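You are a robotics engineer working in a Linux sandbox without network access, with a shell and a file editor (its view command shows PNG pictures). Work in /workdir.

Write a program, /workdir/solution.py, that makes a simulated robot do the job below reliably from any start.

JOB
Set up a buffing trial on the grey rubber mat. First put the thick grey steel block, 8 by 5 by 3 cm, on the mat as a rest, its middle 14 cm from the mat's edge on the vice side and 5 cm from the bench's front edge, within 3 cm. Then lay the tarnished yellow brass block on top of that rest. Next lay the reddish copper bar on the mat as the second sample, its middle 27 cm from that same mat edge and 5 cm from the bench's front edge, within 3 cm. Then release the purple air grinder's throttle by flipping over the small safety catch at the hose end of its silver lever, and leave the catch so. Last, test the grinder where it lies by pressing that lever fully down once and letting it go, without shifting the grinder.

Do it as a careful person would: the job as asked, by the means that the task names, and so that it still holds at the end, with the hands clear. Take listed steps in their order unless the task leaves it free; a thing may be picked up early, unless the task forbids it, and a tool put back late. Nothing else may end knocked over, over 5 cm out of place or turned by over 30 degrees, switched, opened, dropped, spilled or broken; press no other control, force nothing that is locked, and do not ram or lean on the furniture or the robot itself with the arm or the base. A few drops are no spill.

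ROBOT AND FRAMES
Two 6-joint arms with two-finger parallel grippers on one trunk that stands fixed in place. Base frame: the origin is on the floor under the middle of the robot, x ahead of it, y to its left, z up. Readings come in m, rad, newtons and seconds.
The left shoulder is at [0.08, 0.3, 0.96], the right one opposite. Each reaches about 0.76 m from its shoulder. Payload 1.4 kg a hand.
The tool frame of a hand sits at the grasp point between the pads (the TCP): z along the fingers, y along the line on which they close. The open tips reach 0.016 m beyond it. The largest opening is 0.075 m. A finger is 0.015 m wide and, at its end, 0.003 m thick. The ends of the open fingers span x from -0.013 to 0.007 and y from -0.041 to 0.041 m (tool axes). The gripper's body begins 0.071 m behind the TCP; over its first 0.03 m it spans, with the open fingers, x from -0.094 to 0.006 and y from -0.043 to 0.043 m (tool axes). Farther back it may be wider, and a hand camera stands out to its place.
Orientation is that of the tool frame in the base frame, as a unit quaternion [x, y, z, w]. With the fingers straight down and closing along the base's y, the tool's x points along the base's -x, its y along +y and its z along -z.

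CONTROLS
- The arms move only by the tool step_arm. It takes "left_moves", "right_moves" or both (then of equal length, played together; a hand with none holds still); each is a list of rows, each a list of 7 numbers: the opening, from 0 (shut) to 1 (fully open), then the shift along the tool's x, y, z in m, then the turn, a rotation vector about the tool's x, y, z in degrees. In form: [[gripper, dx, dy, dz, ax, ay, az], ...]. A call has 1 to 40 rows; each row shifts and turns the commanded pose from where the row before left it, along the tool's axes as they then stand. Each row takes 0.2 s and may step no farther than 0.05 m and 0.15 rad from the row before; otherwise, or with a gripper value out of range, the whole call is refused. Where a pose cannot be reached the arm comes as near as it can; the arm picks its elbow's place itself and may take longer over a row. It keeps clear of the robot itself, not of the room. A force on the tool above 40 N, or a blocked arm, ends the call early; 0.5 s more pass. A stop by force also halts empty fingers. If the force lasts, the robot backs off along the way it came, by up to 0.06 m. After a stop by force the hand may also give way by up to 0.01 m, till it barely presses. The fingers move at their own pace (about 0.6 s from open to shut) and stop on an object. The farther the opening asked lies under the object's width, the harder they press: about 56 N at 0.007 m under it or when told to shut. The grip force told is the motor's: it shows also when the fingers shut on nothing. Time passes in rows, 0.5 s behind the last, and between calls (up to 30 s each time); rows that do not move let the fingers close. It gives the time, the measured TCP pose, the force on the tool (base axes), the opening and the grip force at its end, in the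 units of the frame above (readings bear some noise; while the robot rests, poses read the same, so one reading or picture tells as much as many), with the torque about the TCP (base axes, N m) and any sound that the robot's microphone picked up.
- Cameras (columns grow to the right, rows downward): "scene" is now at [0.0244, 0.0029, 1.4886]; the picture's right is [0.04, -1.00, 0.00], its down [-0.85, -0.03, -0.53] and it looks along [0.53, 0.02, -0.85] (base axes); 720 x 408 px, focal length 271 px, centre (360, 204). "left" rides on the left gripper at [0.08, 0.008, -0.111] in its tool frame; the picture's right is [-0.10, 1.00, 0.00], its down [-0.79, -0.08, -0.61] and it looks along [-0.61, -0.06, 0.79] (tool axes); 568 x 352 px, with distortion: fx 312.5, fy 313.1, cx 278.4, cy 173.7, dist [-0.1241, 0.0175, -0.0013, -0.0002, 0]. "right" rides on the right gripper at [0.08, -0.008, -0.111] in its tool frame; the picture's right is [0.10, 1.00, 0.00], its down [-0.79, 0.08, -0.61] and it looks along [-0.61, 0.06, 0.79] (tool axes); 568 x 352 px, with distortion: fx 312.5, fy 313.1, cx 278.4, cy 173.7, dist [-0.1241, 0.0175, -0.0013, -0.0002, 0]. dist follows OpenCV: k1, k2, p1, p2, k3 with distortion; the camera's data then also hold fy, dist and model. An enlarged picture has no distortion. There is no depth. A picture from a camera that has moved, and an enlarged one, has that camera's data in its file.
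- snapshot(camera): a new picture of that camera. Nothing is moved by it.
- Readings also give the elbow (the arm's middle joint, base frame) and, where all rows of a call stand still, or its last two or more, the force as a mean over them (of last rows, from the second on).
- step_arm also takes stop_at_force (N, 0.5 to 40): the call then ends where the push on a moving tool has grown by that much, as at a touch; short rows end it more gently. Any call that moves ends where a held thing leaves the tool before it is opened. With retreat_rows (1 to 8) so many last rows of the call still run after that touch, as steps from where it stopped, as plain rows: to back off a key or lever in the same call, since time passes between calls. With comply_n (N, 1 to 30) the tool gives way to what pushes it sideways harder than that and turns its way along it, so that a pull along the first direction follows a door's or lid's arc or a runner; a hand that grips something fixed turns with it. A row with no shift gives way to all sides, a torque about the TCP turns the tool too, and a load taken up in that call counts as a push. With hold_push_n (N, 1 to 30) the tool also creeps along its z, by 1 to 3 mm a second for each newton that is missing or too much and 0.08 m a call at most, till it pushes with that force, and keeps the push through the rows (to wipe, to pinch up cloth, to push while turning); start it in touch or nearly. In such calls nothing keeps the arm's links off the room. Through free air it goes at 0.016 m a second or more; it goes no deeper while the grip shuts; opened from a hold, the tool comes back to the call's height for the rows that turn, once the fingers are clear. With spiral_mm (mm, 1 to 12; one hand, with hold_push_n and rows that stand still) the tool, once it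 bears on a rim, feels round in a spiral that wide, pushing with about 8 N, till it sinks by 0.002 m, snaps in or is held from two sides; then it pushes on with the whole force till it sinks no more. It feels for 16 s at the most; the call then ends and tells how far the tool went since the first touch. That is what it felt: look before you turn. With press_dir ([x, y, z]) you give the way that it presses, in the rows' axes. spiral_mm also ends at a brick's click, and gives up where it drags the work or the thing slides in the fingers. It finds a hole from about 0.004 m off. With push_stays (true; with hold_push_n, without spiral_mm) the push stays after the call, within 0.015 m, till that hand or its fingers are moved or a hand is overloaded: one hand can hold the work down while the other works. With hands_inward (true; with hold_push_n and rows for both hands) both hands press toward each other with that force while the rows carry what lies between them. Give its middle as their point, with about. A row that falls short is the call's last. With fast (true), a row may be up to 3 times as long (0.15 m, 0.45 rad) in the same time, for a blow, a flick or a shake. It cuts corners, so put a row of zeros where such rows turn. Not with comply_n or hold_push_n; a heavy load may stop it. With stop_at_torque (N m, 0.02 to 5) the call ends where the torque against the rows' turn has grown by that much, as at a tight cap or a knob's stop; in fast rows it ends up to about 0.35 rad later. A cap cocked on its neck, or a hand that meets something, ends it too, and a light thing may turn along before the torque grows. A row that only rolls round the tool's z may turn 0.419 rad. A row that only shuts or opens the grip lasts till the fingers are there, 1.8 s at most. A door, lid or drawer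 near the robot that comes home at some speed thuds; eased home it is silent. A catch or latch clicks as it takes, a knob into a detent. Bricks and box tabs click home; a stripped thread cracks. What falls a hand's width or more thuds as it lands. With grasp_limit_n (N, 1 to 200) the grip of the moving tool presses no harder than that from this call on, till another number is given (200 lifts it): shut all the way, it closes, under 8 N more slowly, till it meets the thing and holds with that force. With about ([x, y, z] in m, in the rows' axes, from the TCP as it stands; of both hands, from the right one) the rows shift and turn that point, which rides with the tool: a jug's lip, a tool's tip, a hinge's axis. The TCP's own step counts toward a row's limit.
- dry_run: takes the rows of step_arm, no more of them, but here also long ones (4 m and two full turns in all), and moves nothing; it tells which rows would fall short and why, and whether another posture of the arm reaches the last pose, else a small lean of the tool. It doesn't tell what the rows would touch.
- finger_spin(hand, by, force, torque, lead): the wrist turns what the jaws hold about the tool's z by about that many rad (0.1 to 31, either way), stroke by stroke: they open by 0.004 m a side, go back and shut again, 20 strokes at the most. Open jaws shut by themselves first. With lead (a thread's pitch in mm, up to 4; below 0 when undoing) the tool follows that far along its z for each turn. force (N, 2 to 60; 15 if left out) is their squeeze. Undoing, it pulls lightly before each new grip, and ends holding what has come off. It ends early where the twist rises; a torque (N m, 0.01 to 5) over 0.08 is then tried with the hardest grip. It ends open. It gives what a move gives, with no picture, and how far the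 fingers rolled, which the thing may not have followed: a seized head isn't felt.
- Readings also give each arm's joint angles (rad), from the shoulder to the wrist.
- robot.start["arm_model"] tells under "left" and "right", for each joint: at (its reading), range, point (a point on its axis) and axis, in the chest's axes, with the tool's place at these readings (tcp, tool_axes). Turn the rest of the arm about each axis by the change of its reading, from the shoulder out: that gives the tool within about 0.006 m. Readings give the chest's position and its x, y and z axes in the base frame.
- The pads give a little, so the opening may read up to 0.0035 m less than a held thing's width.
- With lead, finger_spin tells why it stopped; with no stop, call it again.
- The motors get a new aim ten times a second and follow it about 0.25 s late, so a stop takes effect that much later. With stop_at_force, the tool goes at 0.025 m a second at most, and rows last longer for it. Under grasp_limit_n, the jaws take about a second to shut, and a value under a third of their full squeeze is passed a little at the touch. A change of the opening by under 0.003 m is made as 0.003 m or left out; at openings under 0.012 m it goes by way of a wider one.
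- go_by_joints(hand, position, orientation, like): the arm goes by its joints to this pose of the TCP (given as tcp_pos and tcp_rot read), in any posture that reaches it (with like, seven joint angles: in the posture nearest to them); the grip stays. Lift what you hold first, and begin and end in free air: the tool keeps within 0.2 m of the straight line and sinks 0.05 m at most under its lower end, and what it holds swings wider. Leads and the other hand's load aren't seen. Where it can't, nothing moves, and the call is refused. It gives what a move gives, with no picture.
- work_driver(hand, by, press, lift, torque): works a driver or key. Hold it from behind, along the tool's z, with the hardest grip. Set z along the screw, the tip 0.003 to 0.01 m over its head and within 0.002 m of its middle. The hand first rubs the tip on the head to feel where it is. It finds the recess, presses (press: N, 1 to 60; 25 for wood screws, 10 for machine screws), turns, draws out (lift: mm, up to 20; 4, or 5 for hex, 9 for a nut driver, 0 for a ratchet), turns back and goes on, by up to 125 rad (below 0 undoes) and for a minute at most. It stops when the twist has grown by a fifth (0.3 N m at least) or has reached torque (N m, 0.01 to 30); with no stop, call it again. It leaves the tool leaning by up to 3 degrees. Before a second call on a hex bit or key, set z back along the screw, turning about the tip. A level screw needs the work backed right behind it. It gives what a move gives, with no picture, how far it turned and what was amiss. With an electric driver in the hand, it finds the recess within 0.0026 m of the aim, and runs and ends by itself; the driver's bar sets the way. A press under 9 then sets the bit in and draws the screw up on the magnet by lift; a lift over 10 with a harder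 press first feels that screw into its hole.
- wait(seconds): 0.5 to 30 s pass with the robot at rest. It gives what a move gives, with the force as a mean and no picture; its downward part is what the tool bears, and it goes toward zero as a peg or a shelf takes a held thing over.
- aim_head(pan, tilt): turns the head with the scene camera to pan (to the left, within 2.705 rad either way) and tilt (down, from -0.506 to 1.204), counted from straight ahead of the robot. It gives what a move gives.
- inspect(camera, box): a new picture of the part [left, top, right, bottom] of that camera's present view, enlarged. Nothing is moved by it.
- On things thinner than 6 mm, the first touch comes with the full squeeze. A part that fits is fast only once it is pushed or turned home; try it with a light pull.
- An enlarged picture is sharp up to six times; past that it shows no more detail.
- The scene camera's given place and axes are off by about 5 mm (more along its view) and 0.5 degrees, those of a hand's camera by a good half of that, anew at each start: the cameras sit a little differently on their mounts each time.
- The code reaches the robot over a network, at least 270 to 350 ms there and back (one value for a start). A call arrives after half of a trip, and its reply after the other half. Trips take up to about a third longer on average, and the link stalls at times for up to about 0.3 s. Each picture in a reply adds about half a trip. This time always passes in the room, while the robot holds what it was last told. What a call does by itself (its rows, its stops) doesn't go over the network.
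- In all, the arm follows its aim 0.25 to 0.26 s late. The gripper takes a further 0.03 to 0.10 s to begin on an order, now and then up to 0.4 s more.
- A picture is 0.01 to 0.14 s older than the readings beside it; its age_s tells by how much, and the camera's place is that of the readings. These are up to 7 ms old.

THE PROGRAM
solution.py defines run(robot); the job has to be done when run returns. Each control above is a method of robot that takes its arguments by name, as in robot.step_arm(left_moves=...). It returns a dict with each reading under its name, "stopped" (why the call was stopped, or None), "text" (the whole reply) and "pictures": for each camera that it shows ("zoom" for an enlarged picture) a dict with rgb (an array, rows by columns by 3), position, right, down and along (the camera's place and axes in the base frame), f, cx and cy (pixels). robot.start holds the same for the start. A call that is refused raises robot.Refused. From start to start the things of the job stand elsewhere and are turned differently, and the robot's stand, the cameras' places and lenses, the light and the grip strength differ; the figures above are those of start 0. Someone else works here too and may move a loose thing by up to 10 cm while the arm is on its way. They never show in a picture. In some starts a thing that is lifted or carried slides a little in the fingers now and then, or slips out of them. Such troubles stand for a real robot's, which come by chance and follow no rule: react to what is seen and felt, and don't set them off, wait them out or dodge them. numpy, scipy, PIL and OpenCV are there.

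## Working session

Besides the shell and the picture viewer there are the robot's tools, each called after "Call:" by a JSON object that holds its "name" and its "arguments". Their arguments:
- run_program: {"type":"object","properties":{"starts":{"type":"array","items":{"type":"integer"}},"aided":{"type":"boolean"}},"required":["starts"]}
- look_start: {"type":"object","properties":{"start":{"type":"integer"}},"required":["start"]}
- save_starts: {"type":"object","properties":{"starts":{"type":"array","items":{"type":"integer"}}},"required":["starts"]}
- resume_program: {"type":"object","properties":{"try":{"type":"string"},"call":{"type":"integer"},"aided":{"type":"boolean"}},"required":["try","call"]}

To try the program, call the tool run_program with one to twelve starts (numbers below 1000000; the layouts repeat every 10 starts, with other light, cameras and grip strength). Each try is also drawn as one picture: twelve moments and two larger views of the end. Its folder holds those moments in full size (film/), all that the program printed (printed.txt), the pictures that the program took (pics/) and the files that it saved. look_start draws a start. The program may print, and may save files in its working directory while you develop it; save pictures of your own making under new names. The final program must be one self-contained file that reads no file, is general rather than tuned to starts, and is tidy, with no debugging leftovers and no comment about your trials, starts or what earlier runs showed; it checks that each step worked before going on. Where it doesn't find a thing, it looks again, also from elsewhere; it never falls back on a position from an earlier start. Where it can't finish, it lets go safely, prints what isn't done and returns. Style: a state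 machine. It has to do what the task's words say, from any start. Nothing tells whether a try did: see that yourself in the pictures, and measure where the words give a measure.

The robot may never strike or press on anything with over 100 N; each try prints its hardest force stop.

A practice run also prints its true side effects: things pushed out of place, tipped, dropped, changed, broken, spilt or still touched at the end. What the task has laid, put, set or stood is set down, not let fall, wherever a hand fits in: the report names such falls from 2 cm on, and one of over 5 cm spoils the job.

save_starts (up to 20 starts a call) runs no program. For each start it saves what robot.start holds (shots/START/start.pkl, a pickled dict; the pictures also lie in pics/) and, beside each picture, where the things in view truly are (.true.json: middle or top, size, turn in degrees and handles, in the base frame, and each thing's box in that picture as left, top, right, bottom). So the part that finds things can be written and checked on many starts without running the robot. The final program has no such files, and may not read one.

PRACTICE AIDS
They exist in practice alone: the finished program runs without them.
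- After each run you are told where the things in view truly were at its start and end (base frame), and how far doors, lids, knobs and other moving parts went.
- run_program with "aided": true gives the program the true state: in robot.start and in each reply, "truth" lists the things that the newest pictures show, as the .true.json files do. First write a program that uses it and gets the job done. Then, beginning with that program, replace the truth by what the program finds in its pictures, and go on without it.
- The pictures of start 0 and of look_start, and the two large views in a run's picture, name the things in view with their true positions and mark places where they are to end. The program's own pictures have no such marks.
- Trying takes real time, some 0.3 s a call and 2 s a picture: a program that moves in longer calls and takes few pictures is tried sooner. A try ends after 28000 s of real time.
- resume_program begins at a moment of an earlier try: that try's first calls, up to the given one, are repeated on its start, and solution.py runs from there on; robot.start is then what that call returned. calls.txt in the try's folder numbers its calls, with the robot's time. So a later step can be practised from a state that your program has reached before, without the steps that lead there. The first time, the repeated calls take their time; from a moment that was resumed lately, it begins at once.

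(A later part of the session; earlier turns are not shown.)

```bash
cd /workdir && cat src/f_bench.py src/g_sight.py
```

```text
# ---------------------------------------------------------------- the bench and the head camera

GOALS = {"steel": (0.05, -0.14), "copper": (0.05, -0.27)}


@dataclass
class Bench:
    """What has been seen, all in the head camera's reckoning."""
    mat: Pose
    edge: Pose
    vice: Pose
    grey: np.ndarray
    overview: View
    grinder: Pose = None
    pieces: dict = field(default_factory=dict)

    def level(self, points, margin=0.0):
        """The height of what lies flat under these points: bench, mat or the vice's plate."""
        on_mat, on_plate = self.mat.to_local(points), self.vice.to_local(points)
        return np.select([(on_mat[..., 0] > -margin) & (on_mat[..., 1] < margin),
                          (on_plate[..., 0] < 0.185 + margin) & (np.abs(on_plate[..., 1]) < 0.104 + margin)],
                         [MAT_Z, BENCH_Z + 0.005], BENCH_Z)

    def support(self, name, box):
        """The height at which a piece rests here; with one end propped up, at its middle."""
        steel = self.pieces.get("steel")
        if name != "steel" and steel and (np.abs(steel.pose.to_local(box.pose.p)) < steel.size / 2)[:2].all():
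            return steel.top
        middle = float(self.level(box.pose.p))
        return (middle + max(middle, self.level(box.corners(), -0.003).max())) / 2

    def goal(self, name):
        if name == "brass":
            return self.pieces["steel"].pose.p
        return self.edge.to_world((*GOALS[name], 0))

    def miss(self, name):
        return np.linalg.norm((self.pieces[name].pose.p - self.goal(name))[:2])

    def in_place(self, name):
        if name not in self.pieces or (name == "brass" and "steel" not in self.pieces):
            return False
        level = self.pieces["steel"].top if name == "brass" else MAT_Z
        return abs(self.pieces[name].bottom - level) < 0.005 and self.miss(name) < (0.014 if name == "brass" else 0.02)

    def things(self, without=()):
        boxes = [box for name, box in self.pieces.items() if name not in without]
        if self.grinder and "grinder" not in without:
            boxes += grinder_boxes(self.grinder)
        return boxes + ([] if "vice" in without else vice_boxes(self.vice))

    def slab(self):
        return span_box(self.edge, (0, 1), (-1.2, 1.2), (-0.2, MAT_Z - BENCH_Z))

    def clutter(self):
        """The back of the bench, where other work stands."""
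        return span_box(self.edge, (0.26, 1), (-1.2, 1.2), (0, 0.3))

    def landmarks(self, eye, without=()):
        """The edges that a camera at eye should see, and their weights."""
        plate = tuple(part[:2] for part in vice_outline(None))
        groups = {"mat": (self.mat, mat_outline), "vice": (self.vice, lambda _: split(*plate))}
        if self.grinder:
            groups["grinder"] = self.grinder, grinder_outline
        for name, box in self.pieces.items():
            groups[name] = box.pose, Box(flat_pose(0, 0, 0, 0), box.size).edges
        all_lines, all_weights = [], []
        for name, (pose, outline) in groups.items():
            if name not in without:
                lines, weights = outline(pose.to_local(eye))
                lines = pose.to_world(lines)
                sights = np.linspace(lines.mean(axis=1), eye, 60)[1:]
                clear = np.ones(len(lines), bool)
                for box in self.things((name, *without)):
                    clear &= box.distance(sights).min(axis=0) > 0
                all_lines += list(lines[clear])
                all_weights += list(weights[clear])
        return np.array(all_lines).reshape(-1, 2, 3), np.array(all_weights)

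    def grey_in(self, view):
        """The mat's grey in another camera, from how its colours differ from the head camera's."""
        points = level_grid(self.edge, np.arange(0.01, 0.24, 0.008), np.arange(-0.34, 0.2, 0.008))
        here, there = view.project(points), self.overview.project(points)
        both = view.shows(here) & self.overview.shows(there)
        if both.sum() < 30:
            return self.grey
        cast = sample(view.tones, here[both]) - sample(self.overview.tones, there[both])
        return self.grey + np.clip(np.median(cast, axis=0)[1:], -0.12, 0.12)

    def settled(self, view, name, box):
        """The box slid along its line of sight until it rests on what is under it."""
        for _ in range(2):
            ray = box.pose.p - view.pose.p
            box = Box(box.pose.moved(ray * (self.support(name, box) - box.bottom) / ray[2]), box.size)
        return box

    def candidates(self, view, name, size, centre, radius, grey):
        """Places where the piece may lie in this picture, the likeliest first, with their fit."""
        poses = top_candidates(view, name, size, BENCH_Z + 0.004, centre, radius, grey, 7)
        if name != "steel" and "steel" in self.pieces:
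            steel = self.pieces["steel"]
            poses += top_candidates(view, name, size, steel.top, steel.pose.p, 0.04, grey, 2)
        found = []
        for pose in poses:
            box, fit = fit_piece(view, name, self.settled(view, name, Box(pose, size)), grey)
            free = all(other.distance(box.pose.p) > 0.005 for other in self.things((name, "steel")))
            if free and self.edge.to_local(box.pose.p)[0] > 0:
                found.append((box, fit))
        return sorted(found, key=lambda entry: -entry[1])


class Head:
    """Surveys the bench with the head camera."""

    PANS = (0.0, -0.25, 0.25, -0.6, 0.6)

    def __init__(self, robot):
        self.robot = robot
        self.wide = None

    def zoom(self, points):
        pixels, shape = self.wide.project(points), self.wide.shape
        half = shape / 2 * np.clip((np.ptp(pixels, axis=0) / shape).max(), 1 / 6, 1)
        middle = np.clip((pixels.min(axis=0) + pixels.max(axis=0)) / 2, half, shape - half)
        box = [int(side) for side in (*(middle - half), *(middle + half))]
        return View(self.robot.inspect(camera="scene", box=box)["pictures"]["zoom"])

    def overview(self, corner):
        return self.zoom(corner.to_world([(-0.03, -0.37, 0), (-0.03, 0.4, 0), (0.32, 0, 0)]))

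    def find_bench(self):
        for pan in self.PANS:
            self.robot.aim_head(pan=pan, tilt=0.85)
            self.wide = View(self.robot.snapshot(camera="scene")["pictures"]["scene"])
            mat = find_mat_corner(self.wide)
            if not mat:
                continue
            view = self.overview(mat)
            mat, firm, _ = fit_flat(view, mat, mat_outline, (7, 3, 2))
            edge = find_bench_frame(view, mat)
            if firm < 0.6 or not edge:
                continue
            patch = level_grid(mat, np.arange(0.02, 0.25, 0.01), np.arange(-0.3, -0.02, 0.01))
            grey = np.median(sample(view.tones, view.project(patch)), axis=(0, 1))[1:]
            vice = find_vice(view, edge, grey)
            if vice:
                close = self.zoom(vice.to_world([(-0.06, 0.06, 0.15), (0, -0.11, 0), (0.19, 0, 0.12)]))
                vice = fit_flat(close, vice, vice_outline, (8, 4, 2), (0.005, 0.005, 1e-5, 0.015))[0]
                return Bench(mat, edge, vice, grey, view)
        raise Setback("the mat and the vice were not found")

    def find_grinder(self, bench):
        rough = find_sleeve(bench.overview, bench.edge, bench.grey)
        if not rough:
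            return None
        view = self.zoom(rough.to_world([(-0.2, 0, 0), (0.1, 0, 0)]))
        fits = [fit_flat(view, Pose(rough.p, yawed(rough.yaw + swing)), grinder_outline, (12, 8, 4, 2))
                for swing in np.linspace(-0.24, 0.24, 9)]
        pose, firm, _ = max(fits, key=lambda fit: fit[1])
        return pose if firm > 0.7 else None

    def confirm(self, bench, name, box):
        """A close look at where a piece is thought to be."""
        view = self.zoom(box.corners())
        for other, cover in bench.pieces.items():
            if other != name and cover.top > box.top + 0.005:
                view.hide(cover.corners())
        box, _ = fit_piece(view, name, box, bench.grey, (12, 6, 3))
        return fit_piece(view, name, bench.settled(view, name, box), bench.grey, (4, 3, 2))

    def find_piece(self, bench, name):
        best = self.confirm(bench, name, bench.pieces[name]) if name in bench.pieces else (None, 0.0)
        for size in resting_sizes(name):
            if best[1] > 0.75:
                break
            found = bench.candidates(bench.overview, name, size, bench.edge.to_world((0.12, -0.03, 0)), 0.36, bench.grey)
            for box, fit in found[:2]:
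                if fit > 0.4 and best[1] < 0.85:
                    best = max(best, self.confirm(bench, name, box), key=lambda entry: entry[1])
        return best[0] if best[1] > 0.55 else None

    def survey(self, bench):
        """Looks for the loose things anew; those not seen are struck off."""
        bench.overview = self.overview(bench.mat)
        bench.grinder = self.find_grinder(bench)
        for name in SIZES:
            box = self.find_piece(bench, name)
            bench.pieces.pop(name, None)
            if box:
                bench.pieces[name] = box


# ---------------------------------------------------------------- the hand cameras

def finger_outline(opening):
    """The fingers' edges near their tips, in the tool frame."""
    lines = []
    for side in (-1, 1):
        inner = side * opening / 2
        lines += [[(0.006, inner + side * 0.0032, 0.011), (0.006, inner + side * 0.007, -0.015)],
                  [(-0.037, inner, -0.024), (-0.0055, inner, 0.011)]][::side]
    return np.array(lines)


def hand_picture(arm, box=None):
    """A picture from the hand and its camera's pose in the tool frame."""
    height, width = np.shape(arm.robot.start["pictures"][arm.side]["rgb"])[:2]
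    view = View(arm.robot.inspect(camera=arm.side, box=box or [0, 0, width, height])["pictures"]["zoom"])
    return view, arm.reading.inverse() @ view.pose


def calibrate_mount(arm):
    """Finds where the camera sits on the hand, from the dark open fingers before a lighter ground."""
    view, camera = hand_picture(arm)
    lines = finger_outline(arm.width)
    points = np.linspace(lines[:, 0], lines[:, 1], 10, axis=1)
    ends = view.project(lines, camera)
    normals = unit(ends[:, 1] - ends[:, 0])[:, ::-1] * (-1, 1)
    others = ends.mean(axis=1)[[1, 0, 3, 2]]
    normals *= np.sign(((ends.mean(axis=1) - others) * normals).sum(axis=1))[:, None]
    ticks = np.arange(-0.009, 0.0091, 0.0006)
    mounts = np.array(list(itertools.product(ticks, ticks, ticks)))
    pixels = view.project(points - mounts[:, None, None], camera)
    light = view.tones[..., 0]
    step = sample(light, pixels + 1.5 * normals[:, None]) - sample(light, pixels - 1.5 * normals[:, None])
    score = np.tanh(step / 0.4).mean(axis=(1, 2)) - 0.004 * ((mounts / 0.003) ** 2).sum(axis=1)
    if score.max() < 0.3:
        return False
    arm.mount = fit_edges(view, lines, np.ones(4), camera.moved, np.full(3, 0.003), mounts[score.argmax()], (2, 2))
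    return True


def hand_view(arm):
    """The hand's picture at the pose now believed, with the hand itself masked out."""
    view, camera = hand_picture(arm)
    view.pose = arm.pose @ camera.moved(arm.mount)
    for side in (-1, 1):
        for upper, lower in zip(FINGER, FINGER[1:]):
            view.hide(arm.pose.to_world([(x, side * (arm.width / 2 + out), z) for z, far, thick in (upper, lower)
                                         for x in (0.006, far) for out in (0, thick)]))
    view.hide(arm.pose.to_world(list(itertools.product((-0.094, 0.008), (-0.06, 0.06), (-0.052, -0.1)))))
    return view


def likely_shifts(view, lines, weights, reach=50, count=4):
    """The shifts in the picture that lay these lines best on its edges."""
    ends = view.project(lines)
    score = np.zeros((2 * reach + 1,) * 2, np.float32)
    for (a, b), weight in zip(ends, weights):
        length = np.linalg.norm(b - a)
        points = np.linspace(a, b, int(np.clip(length / 5, 2, 30)))
        points = points[view.shows(points, -reach / 2)]
        if len(points) > 1:
            normal = np.float32((b - a)[::-1] * (-1, 1) / length)
            slope = view.slopes[0] * normal[0] + view.slopes[1] * normal[1]
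            slope *= 1 - view.hidden[..., None]
            patches = [cv2.getRectSubPix(slope, score.shape, tuple(point.tolist())) for point in points]
            firm = firmness(np.mean(patches, axis=0) * 0.6)
            score += weight * np.sqrt(len(points)) * ndimage.maximum_filter(firm, 5)
    score = cv2.GaussianBlur(score, (0, 0), 2)
    shifts = []
    for _ in range(count):
        row, column = np.unravel_index(score.argmax(), score.shape)
        shifts.append(np.array([column - reach, row - reach]))
        score[max(row - 8, 0):row + 9, max(column - 8, 0):column + 9] = 0
    return shifts


def match_hand(arm, view, bench, focus, without=()):
    """Lays the known edges on the hand's picture and so corrects the hand's pose and the view's."""
    lines, weights = bench.landmarks(view.pose.p, without)
    ahead = (view.pose.to_local(lines)[..., 2] > 0.04).all(axis=1)
    lines, weights = lines[ahead], weights[ahead]
    weights = weights / (1 + (np.linalg.norm(lines.mean(axis=1) - focus, axis=1) / 0.25) ** 2)
    tcp, depth = arm.pose.p, view.pose.to_local(focus)[2]

    def camera_at(step):
        return view.pose.nudged(step, tcp)

    def attempt(start, spread, reaches):
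        step = fit_edges(view, lines, weights, camera_at, spread, start, reaches)
        firm, seen = edge_support(view, lines, weights, camera_at(step))
        return firm - 0.004 * ((step / spread) ** 2).sum(), step

    fit, step = 0.0, None
    if arm.matched:
        fit, step = attempt(np.zeros(6), np.repeat((0.004, 0.015), 3), (7, 4, 2))
    if fit < 0.75:
        for shift in [np.zeros(2)] + likely_shifts(view, lines, weights):
            start = np.r_[-view.pose.R[:, :2] @ shift * depth / view.f, 0, 0, 0]
            fit, step = max((fit, step), attempt(start, np.repeat((0.01, 0.05), 3), (12, 8, 5, 3, 2)),
                            key=lambda entry: entry[0])
    if fit < 0.55:
        return False
    arm.error = np.r_[arm.error[:3] + step[:3], turn_vector(turn(step[3:]) @ turn(arm.error[3:]))]
    arm.matched = True
    view.pose = camera_at(step)
    return True


def refind_piece(view, bench, name):
    """The piece where the hand's matched picture shows it; None if it is not near its known place."""
    known, grey = bench.pieces[name], bench.grey_in(view)
    best = fit_piece(view, name, known, grey, (4, 3, 2), spread=(0.004, 0.004, 1e-5, 0.06))
    if best[1] < 0.7:
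        best = max([best] + bench.candidates(view, name, known.size, known.pose.p, 0.06, grey), key=lambda entry: entry[1])
    if best[1] < 0.6:
        return None
    found = best[0].pose
    return Box(Pose(found.p, yawed(known.pose.yaw + wrap(found.yaw - known.pose.yaw, np.pi))), known.size)


def refind_load(arm, view, load):
    """The held piece in the tool frame, after it may have slid or swung between the pads."""
    camera = arm.pose.inverse() @ view.pose
    lines, weights = load.edges(camera.p)

    def motion(state):
        return np.array([state[0], state[1], state[2], 0, state[3], 0])
    fits = []
    for sink in (0.0, 0.005):
        start = np.r_[arm.pose.R.T @ (-sink * UP), 0]
        state = fit_edges(view, lines, weights, lambda state: camera.nudged(-motion(state), load.pose.p),
                          np.array([0.005, 0.001, 0.005, 0.1]), start, (12, 7, 4, 2))
        box = Box(load.pose.nudged(motion(state), load.pose.p), load.size)
        fits.append((edge_support(view, *box.edges(camera.p), camera)[0], box))
    firm, box = max(fits, key=lambda entry: entry[0])
    return box if firm > 0.6 else load
```

```bash
cd /workdir && cat src/h_plan.py src/j_job.py
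```

```text
# ---------------------------------------------------------------- planning

TILTS = np.radians([15, 22, 29, 35, 40, 45, 49, 53])
LEANS = np.radians([0, -6, 6, -12, 12, -20, 20])
TIP_GAP = 0.003
STANDOFF = 0.06


@dataclass
class Grip:
    """A way to hold a piece: heading in quarter turns from its length, and tilt."""
    arm: Arm
    quarter: int
    tilt: float

    def width(self, size):
        return size[1 - self.quarter % 2]

    def opening(self, size):
        return min(FULL_OPENING, self.width(size) + 0.022)

    def poses(self, bench, boxes, lean=0.0):
        """Where the tool stands when it holds each of these boxes."""
        size, centres = boxes[0].size, np.array([box.pose.p for box in boxes])
        R = aimed(np.array([box.pose.yaw for box in boxes]) + self.quarter * np.pi / 2, self.tilt, lean)
        half = self.opening(size) / 2
        floor = centres[:, 2] - size[2] / 2 + TIP_GAP
        for side in (-1, 1):
            floor = np.maximum(floor, bench.level(centres + side * half * R[..., 1], 0.006) + TIP_GAP / 2)
        top = centres[:, 2] + size[2] / 2
        tips = np.maximum(floor + half * abs(np.sin(lean)), top - 0.03)
        p = np.column_stack([centres[:, :2], (tips + top) / 2])
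        return p + R[..., 2] * ((tips - (R @ TIP)[:, 2] - p[:, 2]) / R[:, 2, 2])[:, None], R

    def pose(self, bench, box, lean=0.0):
        return Pose(*(stack[0] for stack in self.poses(bench, [box], lean)))


@dataclass
class Move:
    name: str
    grip: Grip
    lean: float
    source: Box
    target: Box


def standing_off(pose, distance=STANDOFF):
    return pose.moved(-distance * pose.R[:, 2])


def contact_costs(arm, bench, p, R, opening, without):
    """How awkward it is to bring the fingertips to each pose along the tool's axis; inf if unsafe."""
    spare = np.minimum(arm.solve(p, R)[0], arm.solve(p - STANDOFF * R[..., 2], R)[0])
    costs, ok = np.full(len(p), np.inf), spare > 0.006
    if ok.any():
        p, R, balls = p[ok], R[ok], hand_balls(opening)
        gap = clearance([bench.slab()], p, R, balls[balls[:, 2] < -0.06])
        for back in (0.0, STANDOFF / 2, STANDOFF):
            at = p - back * R[..., 2]
            gap = np.minimum(gap, clearance(bench.things(without), at, R, balls, arm.solve(at, R)[1], 0.02))
        behind = clearance([bench.clutter()], p, R, balls)
        costs[ok] = np.where(gap < 0.002, np.inf, (np.maximum(0.02 - gap, 0) / 0.006) ** 2
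                             + (np.maximum(0.04 - spare[ok], 0) / 0.018) ** 2 + (np.minimum(behind, 0) / 0.015) ** 2)
    return costs


def grip_costs(bench, name, grips, boxes, lean=0.0):
    """A table of costs, grips by boxes."""
    without = (name, "steel") if boxes[0].bottom > MAT_Z + 0.01 else (name,)
    if name == "steel" and bench.in_place("brass"):
        without += ("brass",)
    return np.array([contact_costs(grip.arm, bench, *grip.poses(bench, boxes, lean), grip.opening(boxes[0].size), without)
                     + ((grip.tilt - 0.55) / 0.5) ** 2 + (lean / 0.1) ** 2 + grip.quarter % 2 for grip in grips])


def room_costs(bench, name, boxes):
    """How tight each box lies to the other things and to the bench's front edge."""
    things = bench.things((name, "steel") if boxes[0].bottom > MAT_Z + 0.01 else (name, "brass"))
    costs = []
    for box in boxes:
        points = box_balls(box)[:, :3]
        gap = min(other.distance(points).min() for other in things)
        front = bench.edge.to_local(points)[:, 0].min()
        costs.append(np.inf if gap < 0.004 else (max(0.025 - gap, 0) / 0.009) ** 2 + (max(0.02 - front, 0) / 0.008) ** 2)
    return np.array(costs)


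def lying(size, place, level, yaws):
    return [Box(flat_pose(*place[:2], level + size[2] / 2, yaw), size) for yaw in yaws]


def goal_boxes(bench, name):
    """The piece at its goal, turned every way, and what speaks against each."""
    size, yaws = bench.pieces[name].size, np.radians(np.arange(0, 360, 7.5))
    if name == "brass":
        steel = bench.pieces["steel"]
        boxes = lying(size, steel.pose.p, steel.top, steel.pose.yaw + yaws)
        return boxes, room_costs(bench, name, boxes) + 4 * np.sin(yaws) ** 2
    boxes = lying(size, bench.goal(name), MAT_Z, bench.edge.yaw + yaws)
    for box in boxes:
        overhang = 0.01 - bench.edge.to_local(box.corners())[:, 0].min()
        box.pose = box.pose.moved(max(overhang, 0) * bench.edge.R[:, 0])
    return boxes, room_costs(bench, name, boxes)


def spare_boxes(bench, name):
    """Free places where the piece can wait, clear of the mat's side edge."""
    size, boxes = bench.pieces[name].size, []
    for x, y in itertools.product((0.06, 0.1), (0.14, 0.1, 0.06, -0.055, -0.21, -0.3)):
        place = bench.edge.to_world((x, y, 0))
        boxes += lying(size, place, float(bench.level(place)), np.radians(np.arange(0, 360, 15)))
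    costs = room_costs(bench, name, boxes)
    return [box for box, cost in zip(boxes, costs) if cost < 6], costs[costs < 6]


def plan_move(bench, arms, name):
    """The best way to take a piece to its goal, or else to a place from which it can get there."""
    source = bench.pieces[name]
    grips = [Grip(arm, quarter, tilt) for arm in arms for quarter in range(4) for tilt in TILTS
             if source.size[1 - quarter % 2] < FULL_OPENING - 0.012]
    leaning = np.array([grip_costs(bench, name, grips, [source], lean)[:, 0] for lean in LEANS])
    picks = leaning.min(axis=0)[:, None]
    targets, costs = goal_boxes(bench, name)
    puts = grip_costs(bench, name, grips, targets) + costs
    total = picks + puts
    if total.min() > 10:
        stops, costs = spare_boxes(bench, name)
        if stops:
            table = grip_costs(bench, name, grips, stops)
            relay = picks + table + costs + (table + puts.min(axis=1)[:, None]).min(axis=0)
            if relay.min() + 4 < total.min():
                total, targets = relay, stops
    if not np.isfinite(total.min()):
        raise Setback(f"no safe way was found to move the {name}")
    grip, target = np.unravel_index(total.argmin(), total.shape)
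    return Move(name, grips[grip], LEANS[leaning[:, grip].argmin()], source, targets[target])


def plan_lookout(arm, bench, contact):
    """A pose with room to spare from which the hand's camera sees the place of contact."""
    heading, _, tilt = Rotation.from_matrix(contact.R).as_euler("ZXY")
    swings, dips, backs = np.array(list(itertools.product(np.linspace(-1.2, 1.2, 13), (0, -0.15, 0.15, -0.3), (0.1, 0.13)))).T
    R = aimed(heading + swings, wrap(np.pi - tilt) + dips)
    p = contact.p - backs[:, None] * R[..., 2]
    spare, forearm = arm.solve(p, R)
    gap = clearance(bench.things() + [bench.slab()], p, R, hand_balls(FULL_OPENING), forearm, 0.06)
    best = np.argmax(np.minimum(gap, 0.032) - 0.008 * np.abs(swings) - 0.01 * np.abs(dips) - 0.05 * backs - (spare < 0.005))
    return Pose(p[best], R[best])


def plan_route(arm, bench, goal, load=None, without=()):
    """Poses that lead clear of everything to the goal; a load stays low and over the bench."""
    start = arm.pose
    balls = hand_balls(arm.width if load else max(arm.width, arm.opening))
    if load:
        balls = np.vstack([balls, box_balls(load)])
    things = bench.things(without) + [bench.slab()]

    def gaps(p, R):
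        spare, forearm = arm.solve(p, R)
        gap = clearance(things, p, R, balls, forearm, 0.02 if arm.matched else 0.06)
        gap = np.minimum(gap, clearance([bench.clutter()], p, R, balls) + 0.04)
        off = load is not None and bench.edge.to_local(p)[:, 0] < 0.025
        return np.where((spare < 0) | off, -1.0, gap)

    first, last = (Rotation.from_matrix(pose.R).as_euler("ZXY") for pose in (start, goal))
    for angles, pose in ((first, start), (last, goal)):
        outward = np.arctan2(*(pose.p - arm.linkage.base)[1::-1])
        angles[0], angles[2] = outward + wrap(angles[0] - outward), wrap(np.pi - angles[2])
    nodes = [start, goal]
    distance = np.linalg.norm(goal.p - start.p)
    for share in np.linspace(0, 1, 3 + int(distance / 0.05)):
        twists = {0.0, 0.5, 1.0, share}
        for twist, lift, back in itertools.product(twists, (0, 0.012, 0.025, 0.04, 0.06, 0.085, 0.12),
                                                   (-0.025, 0, 0.025) if load else (-0.05, 0, 0.05, 0.1)):
            heading, lean, tilt = first + twist * (last - first)
            place = start.p + share * (goal.p - start.p) + lift * UP - back * bench.edge.R[:, 0]
            nodes.append(Pose(place, aimed(heading, tilt, lean)))
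    p, R = np.array([node.p for node in nodes]), np.array([node.R for node in nodes])
    room = gaps(p, R)
    apart = np.linalg.norm(p[:, None] - p, axis=-1)
    swing = np.arccos(np.clip((np.einsum("aij,bij->ab", R, R) - 1) / 2, -1, 1))
    height = (p[:, 2] - p[:2, 2].min()) * (25 if load else 0)
    costs = apart * (1 + (height[:, None] + height) / 2) + 0.04 * swing + 0.002
    costs[apart + 0.04 * swing > 0.08] = np.inf

    def eased(places):
        """Near the two ends, no more room is asked for than these have."""
        return (room[:2] + 0.25 * np.linalg.norm(places[:, None] - p[:2], axis=-1)).min(axis=1)

    for wanted in (0.02, 0.013, 0.007, 0.002):
        def passable(a, b):
            places, axes = between(a, b)
            return (gaps(places, axes) >= np.minimum(wanted, eased(places) - 0.002)).all()
        kept = np.r_[0, 1, 2 + np.flatnonzero(room[2:] >= np.minimum(wanted + 0.002, eased(p[2:])))]
        route = cheapest_route([nodes[k] for k in kept], costs[np.ix_(kept, kept)], passable)
        if route:
            return route
    raise Setback(f"no clear way was found for the {arm.side} hand")


# ---------------------------------------------------------------- the job

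class Job:
    """The state machine: each state is a method that returns the next state, or None at the end."""

    SETBACKS = 16

    def __init__(self, robot):
        self.head = Head(robot)
        self.arms = [Arm(robot, side) for side in ("left", "right")]
        self.bench = None
        self.move = None
        self.load = None
        self.arm = None

    def run(self):
        state, setbacks = self.begin, 0
        while state:
            try:
                state = state()
            except Setback as setback:
                print(f"{state.__name__}: {setback}")
                setbacks += 1
                state = self.recover if setbacks <= 0 else None

    # -- states

    def begin(self):
        for arm in self.arms:
            arm.withdraw()
            arm.set_opening(FULL_OPENING)
            calibrate_mount(arm)
        self.bench = self.head.find_bench()
        return self.survey

    def survey(self):
        self.head.survey(self.bench)
        for name in SIZES:
            if not self.bench.in_place(name):
                if name not in self.bench.pieces:
                    raise Setback(f"the {name} is not to be seen")
                self.move = plan_move(self.bench, self.arms, name)
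                self.arm = self.move.grip.arm
                return self.reach
        return None

    def reach(self):
        move, arm = self.move, self.arm
        arm.set_opening(move.grip.opening(move.source.size))
        self.travel(plan_lookout(arm, self.bench, self.pick_pose()))
        self.sight_piece(move.name)
        self.travel(standing_off(self.pick_pose()))
        self.sight_piece(move.name)
        return self.grip

    def grip(self):
        move, arm, contact = self.move, self.arm, self.pick_pose()
        arm.approach(contact)
        box = self.bench.pieces[move.name]
        level = move.grip.pose(self.bench, box)
        arm.set_opening(0.0)
        self.load = Box(level.inverse() @ box.pose, box.size)
        self.check_hold()
        raised = level.moved(0.028 * UP)
        arm.follow([level.moved(0.006 * UP)], 0.001, push=9.81 * DENSITIES[move.name] * box.size.prod() * UP)
        arm.follow([raised], 0.008)
        arm.settle(raised, 0.004)
        self.check_hold()
        return self.carry

    def carry(self):
        move, arm = self.move, self.arm
        over = self.put_pose().moved(0.028 * UP)
        self.travel(standing_off(over, 0.04))
        self.check_hold()
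        view = hand_view(arm)
        self.load = refind_load(arm, view, self.load)
        view.hide(arm.pose.to_world(self.load.corners()), 6)
        if not match_hand(arm, view, self.bench, move.target.pose.p, (move.name,)):
            raise Setback("the hand's picture does not match the bench")
        return self.lay

    def lay(self):
        move, arm, contact = self.move, self.arm, self.put_pose()
        over = contact.moved(0.015 * UP)
        arm.follow([over], 0.01)
        arm.settle(over, 0.002)
        self.check_hold()
        arm.close_in(contact.moved(-0.002 * UP), step=0.003)
        arm.relax()
        self.load = None
        self.bench.pieces[move.name] = move.target
        arm.set_opening(move.grip.opening(move.source.size))
        arm.follow([standing_off(arm.pose).moved(0.01 * UP)], 0.012)
        return self.clear

    def clear(self):
        self.travel(self.arm.parked())
        self.arm.matched = False
        return self.survey

    def recover(self):
        return None

    # -- shared by the states

    def pick_pose(self):
        return self.move.grip.pose(self.bench, self.bench.pieces[self.move.name], self.move.lean)

    def put_pose(self):
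        move = self.move
        pose = move.grip.pose(self.bench, move.target)
        held = Box(pose @ self.load.pose, self.load.size)
        shift = move.target.pose.p - held.pose.p
        shift[2] = move.target.bottom - held.corners()[:, 2].min()
        return pose.moved(shift)

    def travel(self, goal):
        without = (self.move.name,) if self.load else ()
        self.arm.follow(plan_route(self.arm, self.bench, goal, self.load, without), 0.018 if self.load else 0.03)

    def sight_piece(self, name):
        known, view = self.bench.pieces[name], hand_view(self.arm)
        if not match_hand(self.arm, view, self.bench, known.pose.p):
            raise Setback("the hand's picture does not match the bench")
        found = refind_piece(view, self.bench, name)
        if not found or np.linalg.norm(found.pose.p - known.pose.p) > 0.012:
            raise Setback(f"the {name} is no longer where it was")
        self.bench.pieces[name] = found

    def check_hold(self):
        if abs(self.arm.width + 0.001 - self.move.grip.width(self.load.size)) > 0.006:
            self.load = None
            raise Setback(f"the {self.move.name} is not in the hand")


def run(robot):
    Job(robot).run()
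```

```bash
cd /workdir && cat dev/build.sh dev/dbg.py dev/draw.py dev/pics.py dev/py.sh dev/t_plan.py; cat /tmp/exp.py
```

```text
#!/bin/bash
cd /workdir; cat src/*.py dev/dbg.py "$@" > solution.py; python -m py_compile solution.py && rm -rf __pycache__


# ======== development harness ========
import pickle as _pk, sys as _sys, time as _time, traceback as _tb
from PIL import Image as _Im
np.set_printoptions(precision=1, suppress=True, linewidth=250)
_F=open('log.txt','w'); LOG=[]; _N=[0]; _T={}
def say(*a): print(*a,file=_F,flush=True)
def keep(tag, r):
    LOG.append((tag, r)); return r
def _draw(view, lines, pose=None, col=(0,255,0), im=None):
    if im is None:
        im=view.rgb.copy(); m=view.hidden>0.5; im[m]=(im[m]*0.7+np.array([0,0,60])).astype(np.uint8)
    if len(lines):
      for e in view.project(np.array(lines),pose):
        if np.abs(e).max()<1e4: cv2.line(im,tuple((e[0]*16).astype(int)),tuple((e[1]*16).astype(int)),col,1,cv2.LINE_AA,4)
    return im
def _save(im,tag,flip=True):
    _N[0]+=1; _Im.fromarray(im[::-1,::-1] if flip else im).save(f'd{_N[0]:02d}_{tag}.png'); return f'd{_N[0]:02d}'
def _wrap(owner,name,after):
    g=globals(); f=g[name] if owner is None else getattr(owner,name)
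    def w(*a,**k):
        t=_time.time(); r=f(*a,**k); after(r,_time.time()-t,*a,**k); return r
    w.__name__=name
    if owner is None: g[name]=w
    else: setattr(owner,name,w)
_take=Arm.take
def _tk(self,reply): _take(self,reply); self.reply=reply
Arm.take=_tk
def _play(r,t,arm,cmds,*a,**k):
    fr=_sys._getframe(2); names=[]
    while fr and len(names)<2:
        if fr.f_code.co_name not in('w','<lambda>'): names.append(fr.f_code.co_name)
        fr=fr.f_back
    rp=arm.reply
    txt=[l for l in rp['text'].split('\n') if not l.startswith(('left_','right_','clock','chest','head','left joints','right joints','pictures','stopped'))]
    tr=''
    for x in rp.get('truth') or []:
        if x['name']==_T.get('watch') and 'centre' in x: tr=f"T{np.array(x['centre'])*1000}"
    say(f" t{rp['clock']:5.1f} {arm.side[0]} {'<'.join(names)[:22]} n{len(cmds)} p{arm.pose.p*1000} lag{(arm.reading.p-cmds[-1].p)*1000}{np.degrees(turn_vector(arm.reading.R@cmds[-1].R.T))} F{arm.force} w{arm.width*1000:.1f}",rp['stopped'] or '', *txt,tr)
_wrap(Arm,'play',_play)
import copy as _cp
_mh=match_hand
def match_hand(arm,view,bench,focus,without=(),**k):
    keep('match',dict(rgb=view.rgb,f=view.f,centre=view.centre,pose=(view.pose.p,view.pose.R),hidden=view.hidden>0.5,reading=(arm.reading.p,arm.reading.R),error=arm.error,matched=arm.matched,focus=focus,without=without,bench=_flat(bench),side=arm.side,mount=arm.mount,width=arm.width))
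    before=view.pose; t=_time.time(); r=_mh(arm,view,bench,focus,without,**k)
    L,w=bench.landmarks(view.pose.p,without); ok=(view.pose.to_local(L)[...,2]>0.04).all(axis=1); L,w=L[ok],w[ok]
    n=_save(_draw(view,L,im=_draw(view,L,before,(255,0,0))),'match')
    say(f"MATCH {n} {r} firm {edge_support(view,L,w)[0]:.2f} err {arm.error[:3]*1000}{np.degrees(arm.error[3:])} {_time.time()-t:.1f}s"); return r
def _flat(b):
    P=lambda q:None if q is None else (q.p,q.R)
    return dict(mat=P(b.mat),edge=P(b.edge),vice=P(b.vice),grinder=P(b.grinder),grey=b.grey,pieces={n:(P(x.pose),x.size) for n,x in b.pieces.items()})
def _refind(r,t,view,bench,name):
    k=bench.pieces[name]
    say('REFIND',name,None if r is None else ((r.pose.p-k.pose.p)*1000,round(np.degrees(r.pose.yaw-k.pose.yaw),1),round(fit_piece(view,name,r,bench.grey_in(view),(2,2))[1],2)))
_wrap(None,'refind_piece',_refind)
def _load(r,t,arm,view,load):
    cam=arm.pose.inverse()@view.pose
    n=_save(_draw(view,r.edges(cam.p)[0],cam,im=_draw(view,load.edges(cam.p)[0],cam,(255,0,0))),'load')
    say('LOAD',n,(arm.pose.R@(r.pose.p-load.pose.p))*1000,np.degrees(turn_vector(r.pose.R@load.pose.R.T)),round(edge_support(view,*r.edges(cam.p),cam)[0],2))
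_wrap(None,'refind_load',_load)
_hp=hand_picture
def hand_picture(arm,*a,**k):
    r=_hp(arm,*a,**k); _T['pic']=r; return r
def _mount(r,t,arm):
    v,cam=_T['pic']; n=_save(_draw(v,finger_outline(arm.width),cam.moved(arm.mount)),'mount'); say('MOUNT',n,arm.side,r,arm.mount*1000)
_wrap(None,'calibrate_mount',_mount)
def _survey(r,t,head,b):
    v=b.overview; L=b.landmarks(v.pose.p)[0]; n=_save(_draw(v,np.concatenate([L,b.vice.to_world(vice_outline(None)[0])])),'survey',False)
    say('SURVEY',n,f'{t:.0f}s','edge',b.edge.p*1000,round(np.degrees(b.edge.yaw),1),'vice',b.edge.to_local(b.vice.p)*1000,'grinder',b.grinder and (b.edge.to_local(b.grinder.p)*1000,round(np.degrees(b.grinder.yaw),1)),*[f"{k}{b.edge.to_local(x.pose.p)*1000}{np.degrees(wrap(x.pose.yaw,np.pi)):.0f}" for k,x in b.pieces.items()])
_wrap(Head,'survey',_survey)
def _plan(m,t,b,arms,name,*a):
    _T['watch']={'steel':'rough steel block','brass':'tarnished brass block','copper':'tarnished copper bar'}[name]
    say('PLAN',name,m.grip.arm.side,'q',m.grip.quarter,'tilt',round(np.degrees(m.grip.tilt)),'lean',round(np.degrees(m.lean)),'to',b.edge.to_local(m.target.pose.p)*1000,round(np.degrees(m.target.pose.yaw)),f'{t:.0f}s')
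_wrap(None,'plan_move',_plan)
_print=print
def print(*a,**k):
    _print(*a,**k)
    if 'file' not in k: _print('PRINT',*a,file=_F,flush=True)
_run=run
def run(robot):
    try: globals().get('experiment',_run)(robot)
    except Exception: say(_tb.format_exc()); _print('EXCEPTION',_tb.format_exc()[-300:])
    finally: _pk.dump(LOG, open('log.pkl','wb'))
import pickle, json, time, sys
from PIL import Image
np.set_printoptions(precision=4, suppress=True, linewidth=200)
def draw(view, lines, pose=None, col=(0,255,0), im=None, k=2):
    if im is None: im=cv2.resize(view.rgb,None,fx=k,fy=k,interpolation=cv2.INTER_CUBIC)
    for e in view.project(np.array(lines),pose):
        e=((e+0.5)*k-0.5)*16
        if np.abs(e).max()<1e6: cv2.line(im,tuple(e[0].astype(int)),tuple(e[1].astype(int)),col,1,cv2.LINE_AA,4)
    return im
def sheet(ims,cols,path='/tmp/a.png'):
    w=max(i.shape[1] for i in ims); h=max(i.shape[0] for i in ims)
    M=np.zeros((h*((len(ims)+cols-1)//cols),w*cols,3),np.uint8)
    for k,i in enumerate(ims): M[(k//cols)*h:(k//cols)*h+i.shape[0],(k%cols)*w:(k%cols)*w+i.shape[1]]=i
    Image.fromarray(M).save(path)
NAMES={'steel':'rough steel block','brass':'tarnished brass block','copper':'tarnished copper bar'}
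def true_box(truth,name):
    t=[t for t in truth if t['name']==NAMES[name]]
    if not t: return None
    t=t[0]
    return Box(Pose(np.array(t['centre']),yawed(np.radians(t['yaw']))),np.array(t['size']))
import glob, os
def load_pic(path):
    d=json.load(open(path[:-4]+'.json')); d['rgb']=np.array(Image.open(path).convert('RGB')); return d
def layout(k):
    T={}
    for kk in (k%10,k%10+10):
        for c in ['scene','left','right']:
            for t in json.load(open(f'/workdir/shots/{kk}/pics/000_{c}.true.json'))['things']:
                if 'centre' in t: T.setdefault(t['name'],t)
    return list(T.values())
def stand(k):
    m=[t for t in layout(k) if t['name']=='rubber bench mat'][0]['centre']
    return np.array([m[0]-0.631,m[1]+0.244,0])
class FakeArm:
    pose=Arm.pose
def unflat(b):
    P=lambda q:None if q is None else Pose(*q)
    return Bench(P(b['mat']),P(b['edge']),P(b['vice']),b['grey'],None,P(b['grinder']),{n:Box(P(x[0]),x[1]) for n,x in b['pieces'].items()})
def matches(run):
    out=[]
    for tag,m in pickle.load(open(sorted(glob.glob(f'/workdir/runs/*{run}'))[-1]+'/log.pkl','rb')):
        if tag!='match': continue
        p,R=m['pose']; v=View(dict(rgb=m['rgb'],f=m['f'],cx=m['centre'][0]+.5,cy=m['centre'][1]+.5,position=p,right=R[:,0],down=R[:,1],along=R[:,2])); v.hidden=m['hidden'].astype(np.float32)
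        a=FakeArm(); a.reading=Pose(*m['reading']); a.error=m['error']; a.matched=m['matched']; a.side=m['side']; a.mount=m['mount']; a.width=m['width']
        out.append((a,v,unflat(m['bench']),m['focus'],m['without']))
    return out
import sys,glob
from PIL import Image, ImageDraw
run=sorted(glob.glob('/workdir/runs/*'+sys.argv[1]))[-1]; cols=int(sys.argv[2])
ims=[]
for k in sys.argv[3:]:
    for f in sorted(glob.glob(f'{run}/d{int(k):02d}_*.png' if k.isdigit() else f'{run}/{k}')):
        i=Image.open(f).convert('RGB'); ImageDraw.Draw(i).text((4,4),f.split('/')[-1],fill=(255,255,0)); ims.append(i)
w=min(i.width for i in ims); ims=[i.resize((w,i.height*w//i.width),Image.LANCZOS) if i.width!=w else i for i in ims]; h=max(i.height for i in ims)
M=Image.new('RGB',(w*cols,h*((len(ims)+cols-1)//cols)))
for k,i in enumerate(ims): M.paste(i,((k%cols)*w,(k//cols)*h))
M.save('/tmp/a.png')
#!/bin/bash
# usage: py.sh script.py [args]
cd /workdir; s=$1; shift
cat src/*.py dev/draw.py $s > /tmp/_run_$$.py; python /tmp/_run_$$.py "$@"
np.set_printoptions(precision=1)
class FakeRobot: pass
for k in range(10):
    rb=FakeRobot(); rb.start=pickle.load(open(f'shots/{k}/start.pkl','rb')); o=stand(k)
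    arms=[Arm(rb,s) for s in ('left','right')]
    P=lambda x,y,z,a: flat_pose(x+o[0],y+o[1],z,np.radians(a))
    b=Bench(P(.4047,.116,MAT_Z,-1),P(.4,.116,BENCH_Z,0),P(.4,.438,BENCH_Z,0),USUAL_GREY,None,P(.557,.026,AXIS_Z,78),{n:true_box(layout(k),n) for n in SIZES})
    print('layout',k)
    for n in SIZES:
        for it in range(3):
            t=time.time()
            try: m=plan_move(b,arms,n)
            except Setback as e: print('  ',e); break
            arm=m.grip.arm; a=m.grip.pose(b,m.source,m.lean); z=m.grip.pose(b,m.target)
            c1=grip_costs(b,n,[m.grip],[m.source],m.lean)[0,0]; c2=grip_costs(b,n,[m.grip],[m.target])[0,0]
            arm.reading=arm.parked(); arm.opening=arm.width=m.grip.opening(m.source.size); arm.matched=False
            lo=plan_lookout(arm,b,a); r1=plan_route(arm,b,lo); arm.matched=True; arm.reading=lo; r1+=plan_route(arm,b,standing_off(a))
            a0=m.grip.pose(b,m.source); load=Box(a0.inverse()@m.source.pose,m.source.size)
            arm.reading=a.moved(UP*0.03); arm.width=m.grip.width(m.source.size)
            try: r2=plan_route(arm,b,z.moved(UP*0.03),load,(n,))
            except Setback as e: print(e); r2=[a]
            print('  ',n,arm.side,'q',m.grip.quarter,'tilt',round(np.degrees(m.grip.tilt)),'lean',round(np.degrees(m.lean)),'head',round(np.degrees(wrap(m.source.pose.yaw+m.grip.quarter*np.pi/2))),round(np.degrees(wrap(m.target.pose.yaw+m.grip.quarter*np.pi/2))),'to',b.edge.to_local(m.target.pose.p)*1000,'cost',round(c1,1),round(c2,1),'legs',len(r1),len(r2),'maxh',round(1000*(max(q.p[2] for q in r2)-a.p[2])),round(time.time()-t,1))
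            b.pieces[n]=m.target
            if b.in_place(n): break
def tipped(g,x,z,R,y=0.0):
    return Pose(g.to_world((x,y,z))-R@TIP,R)
def shot(job,tag):
    v=hand_view(job.arm); v.hidden[:]=0; _save(v.rgb,tag)
def headshot(job,tag):
    v=job.head.zoom(job.bench.grinder.to_world([(-0.09,0,0.02),(0.04,0,0.02)])); _save(v.rgb,tag,False)
def state(arm,g):
    T={x['name']:x for x in arm.reply.get('truth') or []}
    say('   tip',g.to_local(arm.pose.to_world(TIP))*1000,'F',g.R.T@arm.force,[(k[:16],{a:b for a,b in x.items() if a in('centre','angle','turned','yaw','value','position','open')}) for k,x in T.items() if 'catch' in k or 'lever' in k or 'die' in k])
def experiment(robot):
    job=Job(robot); job.begin(); job.head.survey(job.bench); b=job.bench; g=b.grinder
    arm=job.arm=job.arms[1]; arm.set_opening(0)
    R=aimed(g.yaw-np.radians(75),np.radians(45))
    start=tipped(g,-0.083,0.041,R)
    job.travel(plan_lookout(arm,b,tipped(g,-0.06,0.041,R)))
    match_hand(arm,hand_view(arm),b,g.to_world((-0.06,0,0.03)))
    job.travel(start.moved(0.03*UP)); arm.settle(start.moved(0.03*UP))
    match_hand(arm,hand_view(arm),b,g.to_world((-0.06,0,0.03)))
    arm.close_in(start); arm.settle(start); state(arm,g); say([x for x in arm.reply['truth'] if 'catch' in x['name']])
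    shot(job,'c0')
    for x in np.arange(-0.076,-0.035,0.005):
        arm.close_in(tipped(g,x,0.041,R),step=0.003); state(arm,g)
        shot(job,'c')
    arm.follow([arm.pose.moved(0.04*UP)],0.008); state(arm,g); shot(job,'after')
    job.travel(arm.parked()); headshot(job,'flipped')
```

View /workdir/start0/pics/000_scene.png

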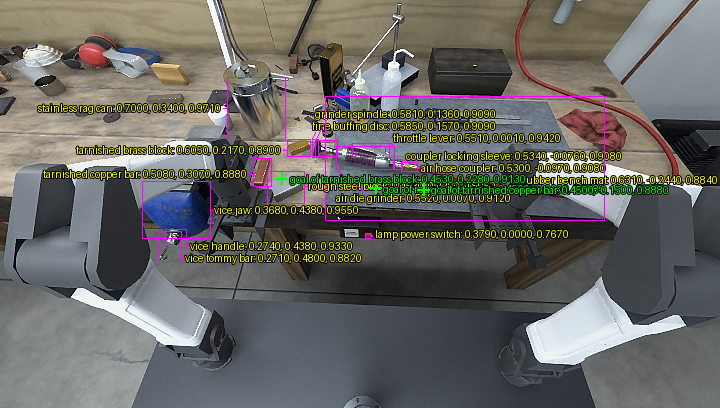

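```bash
cd /workdir && ls runs/010_start2 runs/009_start2 && cat runs/010_start2/log.txt | cut -c1-260 | tail -45
```

```text
runs/009_start2:
calls.txt
d01_mount.png
d02_mount.png
d03_survey.png
d04_match.png
d05_match.png
d06_load.png
d07_match.png
d08_survey.png
d09_match.png
d10_match.png
film
film.png
log.pkl
log.txt
pics
printed.txt
solution.py

runs/010_start2:
calls.txt
d01_mount.png
d02_mount.png
d03_survey.png
d04_match.png
d05_match.png
d06_c0.png
d07_c.png
d08_c.png
d09_c.png
d10_c.png
d11_c.png
d12_c.png
d13_c.png
d14_c.png
d15_c.png
d16_after.png
d17_flipped.png
film
film.png
log.pkl
log.txt
pics
printed.txt
solution.py
 t  1.3 l set_opening<withdraw n1 p[397.5 302.2 885.7] lag[0.  0.1 0. ][0. 0. 0.] F[-0.5 -0.4 -0.1] w30.5  
 t  7.0 l follow<withdraw n24 p[ 180.7  470.3 1058. ] lag[ 0.3 -1.5 -1.9][-0.3  0.4 -0.2] F[-0.4 -2.6 -3.9] w30.5  
 t  8.2 l set_opening<begin n1 p[ 180.6  470.6 1058.1] lag[ 0.2 -1.2 -1.8][-0.3  0.4 -0.2] F[ 0.5 -0.8 -1.2] w75.0  
MOUNT d01 left True [-4.1 -2.4  3.8]
 t 10.2 r set_opening<withdraw n1 p[ 398.  -300.8  884.5] lag[ 0.1 -0.3  0.1][ 0.   0.  -0.1] F[ 1.3 -0.4  0.2] w29.7  
 t 15.9 r follow<withdraw n24 p[ 179.9 -470.8 1059.4] lag[-0.5  1.4 -0.5][0.3 0.  0.3] F[-0.2  2.7 -3.4] w29.7  
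 t 17.1 r set_opening<begin n1 p[ 179.7 -471.  1059.1] lag[-0.7  1.2 -0.8][0.4 0.2 0.3] F[-0.3  0.8 -3. ] w75.0  
MOUNT d02 right True [-1.6  1.5 -2.8]
SURVEY d03 29s edge [445.8 117.9 880. ] -0.7 vice [ -1.7 315.5  -0. ] grinder (array([154.4, -89.9,  29. ]), np.float64(77.0)) steel[60.6 90.2 15. ]7 brass[150.9  91.6  10. ]-1 copper[115.9 163.4   8. ]0
 t 37.0 r set_opening<experiment n1 p[ 180.1 -471.6 1059.6] lag[-0.3  0.6 -0.3][0.2 0.2 0.1] F[ 0.   0.9 -1.8] w0.0  
 t 42.8 r follow<travel n22 p[ 506.5  -38.1 1036.5] lag[-2.8 -3.1  3.1][ 0.  -0.  -0.9] F[-8.1 -6.  -4.1] w0.0  
MATCH d04 True firm 0.95 err [-6.4 -0.3 -0.9][-1.4  0.2 -1.8] 1.5s
 t 46.5 r follow<travel n4 p[571.8 -54.3 996.4] lag[-3.1  0.6  3.7][ 0.2 -0.1 -0.3] F[-10.2  -5.4  -4.5] w0.0  
 t 47.6 r close_in<settle n1 p[573.1 -54.4 991.8] lag[-4.2  0.9  2. ][ 0.1  0.1 -0.4] F[-11.   -6.3  -4. ] w0.0  
 t 48.6 r close_in<settle n1 p[575.5 -55.  993.4] lag[-3.2  0.7  2.9][ 0.  -0.2 -0.4] F[-2.8 -0.5 -0.7] w0.0  
MATCH d05 True firm 0.86 err [-16.6  -7.4   5.1][-1.1  0.9 -0.1] 0.2s
 t 51.6 r close_in<experiment n8 p[576.4 -55.9 967.5] lag[-1.6 -0.3  7.7][ 0.2 -0.3  0.6] F[-3.2 -1.6  0.7] w0.0  
 t 52.8 r close_in<settle n1 p[577.  -56.1 962.8] lag[ 0.3 -1.3  6.8][ 0.2 -0.4  0.3] F[2.9 1.2 2.2] w0.0  
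 t 53.8 r close_in<settle n1 p[576.3 -55.2 961.8] lag[ 1.4 -1.4  5.8][ 0.1 -0.4  0.3] F[2.9 0.3 2.1] w0.0  
 t 54.8 r close_in<settle n1 p[575.5 -54.4 961.7] lag[ 1.8 -0.9  5. ][ 0.1 -0.5  0.3] F[ 1.1 -0.8  1. ] w0.0  
   tip [-82.4  -0.6  40. ] F [-0.5 -1.3  1. ] [('throttle safety ', {'centre': [0.593, -0.037, 0.948]}), ('throttle lever', {'centre': [0.601, 0.001, 0.942]}), ('air die grinder', {'centre': [0.602, 0.007, 0.912], 'yaw': -12.0})]
[{'name': 'throttle safety catch', 'centre': [0.593, -0.037, 0.948], 'moves': 'turns', 'axis': [-0.98, 0.21, 0.0], 'pivot': [0.593, -0.034, 0.936], 'now': -0.0, 'shut_open': [0.0, 65.0]}]
 t 57.1 r close_in<experiment n3 p[574.9 -52.7 961.7] lag[ 0.3 -5.5  4. ][-0.6 -0.3 -0.3] F[-6.4 -5.2 -1.9] w0.0  
   tip [-81.1   0.4  39.9] F [-6.5  5.1 -1.9] [('throttle safety ', {'centre': [0.593, -0.037, 0.949]}), ('throttle lever', {'centre': [0.602, 0.001, 0.943]}), ('air die grinder', {'centre': [0.603, 0.007, 0.913], 'yaw': -12.0})]
 t 59.4 r close_in<experiment n4 p[577.9 -52.2 961.4] lag[  0.8 -14.5   2.6][-1.7  0.2 -1.2] F[-11.6  -9.6  -3.1] w0.0  
   tip [-80.   -2.4  39.6] F [-12.    9.1  -3.1] [('throttle safety ', {'centre': [0.592, -0.036, 0.949]}), ('throttle lever', {'centre': [0.6, 0.001, 0.943]}), ('air die grinder', {'centre': [0.602, 0.007, 0.913], 'yaw': -12.0})]
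 t 61.9 r close_in<experiment n5 p[578.8 -50.9 961.6] lag[  1.  -27.1   1.5][-3.4  0.7 -2.5] F[ 0.8 -3.6  1.7] w0.0  
   tip [-78.7  -3.   39.8] F [-3.3 -1.6  1.7] [('throttle safety ', {'centre': [0.593, -0.037, 0.949]}), ('throttle lever', {'centre': [0.601, 0.001, 0.943]}), ('air die grinder', {'centre': [0.602, 0.007, 0.913], 'yaw': -12.0})]
 t 64.5 r close_in<experiment n6 p[580.3 -39.4 961.6] lag[  1.5 -33.    0.3][-4.7  1.  -3.3] F[-14.5 -14.1  -4. ] w0.0  
   tip [-67.   -1.9  39.8] F [-17.  11.  -4.] [('throttle safety ', {'centre': [0.595, -0.026, 0.949]}), ('throttle lever', {'centre': [0.603, 0.012, 0.943]}), ('air die grinder', {'centre': [0.604, 0.017, 0.913], 'yaw': -12.0})]
 t 66.7 r close_in<experiment n4 p[583.  -27.3 962.5] lag[  3.7 -31.7   0.1][-4.4  0.3 -3.1] F[ 5.5 -1.4  3.4] w0.0  
   tip [-54.2  -1.9  40.8] F [-0.1 -5.7  3.4] [('throttle safety ', {'centre': [0.598, -0.014, 0.949]}), ('throttle lever', {'centre': [0.605, 0.024, 0.943]}), ('air die grinder', {'centre': [0.607, 0.029, 0.913], 'yaw': -11.0})]
 t 68.6 r close_in<experiment n2 p[583.  -26.7 961.8] lag[  4.7 -34.7  -0.8][-4.5  0.7 -3.2] F[-12.8 -12.1  -4.3] w0.0  
   tip [-53.7  -1.6  40. ] F [-14.7   9.8  -4.3] [('throttle safety ', {'centre': [0.598, -0.014, 0.949]}), ('throttle lever', {'centre': [0.605, 0.024, 0.943]}), ('air die grinder', {'centre': [0.607, 0.029, 0.913], 'yaw': -11.0})]
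 t 70.6 r close_in<experiment n3 p[581.1 -12.5 963.1] lag[  2.7 -28.4  -0.5][-4.2  0.6 -2.9] F[-7.3 -9.7 -2.4] w0.0  
   tip [-40.2   3.4  41.4] F [-11.1   4.9  -2.4] [('throttle safety ', {'centre': [0.595, -0.002, 0.948]}), ('throttle lever', {'centre': [0.602, 0.029, 0.942]}), ('air die grinder', {'centre': [0.606, 0.034, 0.913], 'yaw': -11.0})]
 t 72.5 r close_in<experiment n2 p[581.8 -12.7 963.1] lag[  0.3 -27.1  -0.1][-4.   0.7 -2.6] F[-2.8 -4.7  0.9] w0.0  
   tip [-40.2   2.7  41.4] F [-5.2  1.7  0.9] [('throttle safety ', {'centre': [0.596, -0.002, 0.948]}), ('throttle lever', {'centre': [0.602, 0.029, 0.942]}), ('air die grinder', {'centre': [0.606, 0.034, 0.913], 'yaw': -11.0})]
 t 74.4 r close_in<experiment n2 p[585.4 -12.5 962.5] lag[  0.3 -30.5  -0.3][-4.5  0.8 -2.7] F[-11.7 -10.6  -2.5] w0.0  
   tip [-39.4  -0.8  40.8] F [-13.    9.   -2.5] [('throttle safety ', {'centre': [0.599, -0.003, 0.948]}), ('throttle lever', {'centre': [0.606, 0.029, 0.943]}), ('air die grinder', {'centre': [0.607, 0.034, 0.913], 'yaw': -11.0})]
 t 76.8 r follow<experiment n8 p[585.1  -8.8 975.3] lag[ -0.3   3.7 -27.2][ 0.5 -0.2  0.2] F[4.9 2.3 1.1] w0.0  right hand out of reach, approached as far as the arm can: row 5 (row 5: the arm is stretched; short by 0.008 m and 0.017 rad) 
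   tip [-35.7   0.3  53.6] F [ 3.3 -4.3  1.1] [('throttle safety ', {'centre': [0.598, -0.002, 0.948]}), ('throttle lever', {'centre': [0.604, 0.029, 0.943]}), ('air die grinder', {'centre': [0.607, 0.034, 0.913], 'yaw': -11.0})]
 t 83.5 r follow<travel n23 p[ 189.  -468.1 1014.7] lag[  8.7   4.1 -45.2][ 1.9 -0.5  1.4] F[-0.9  4.  -3.5] w0.0  
```

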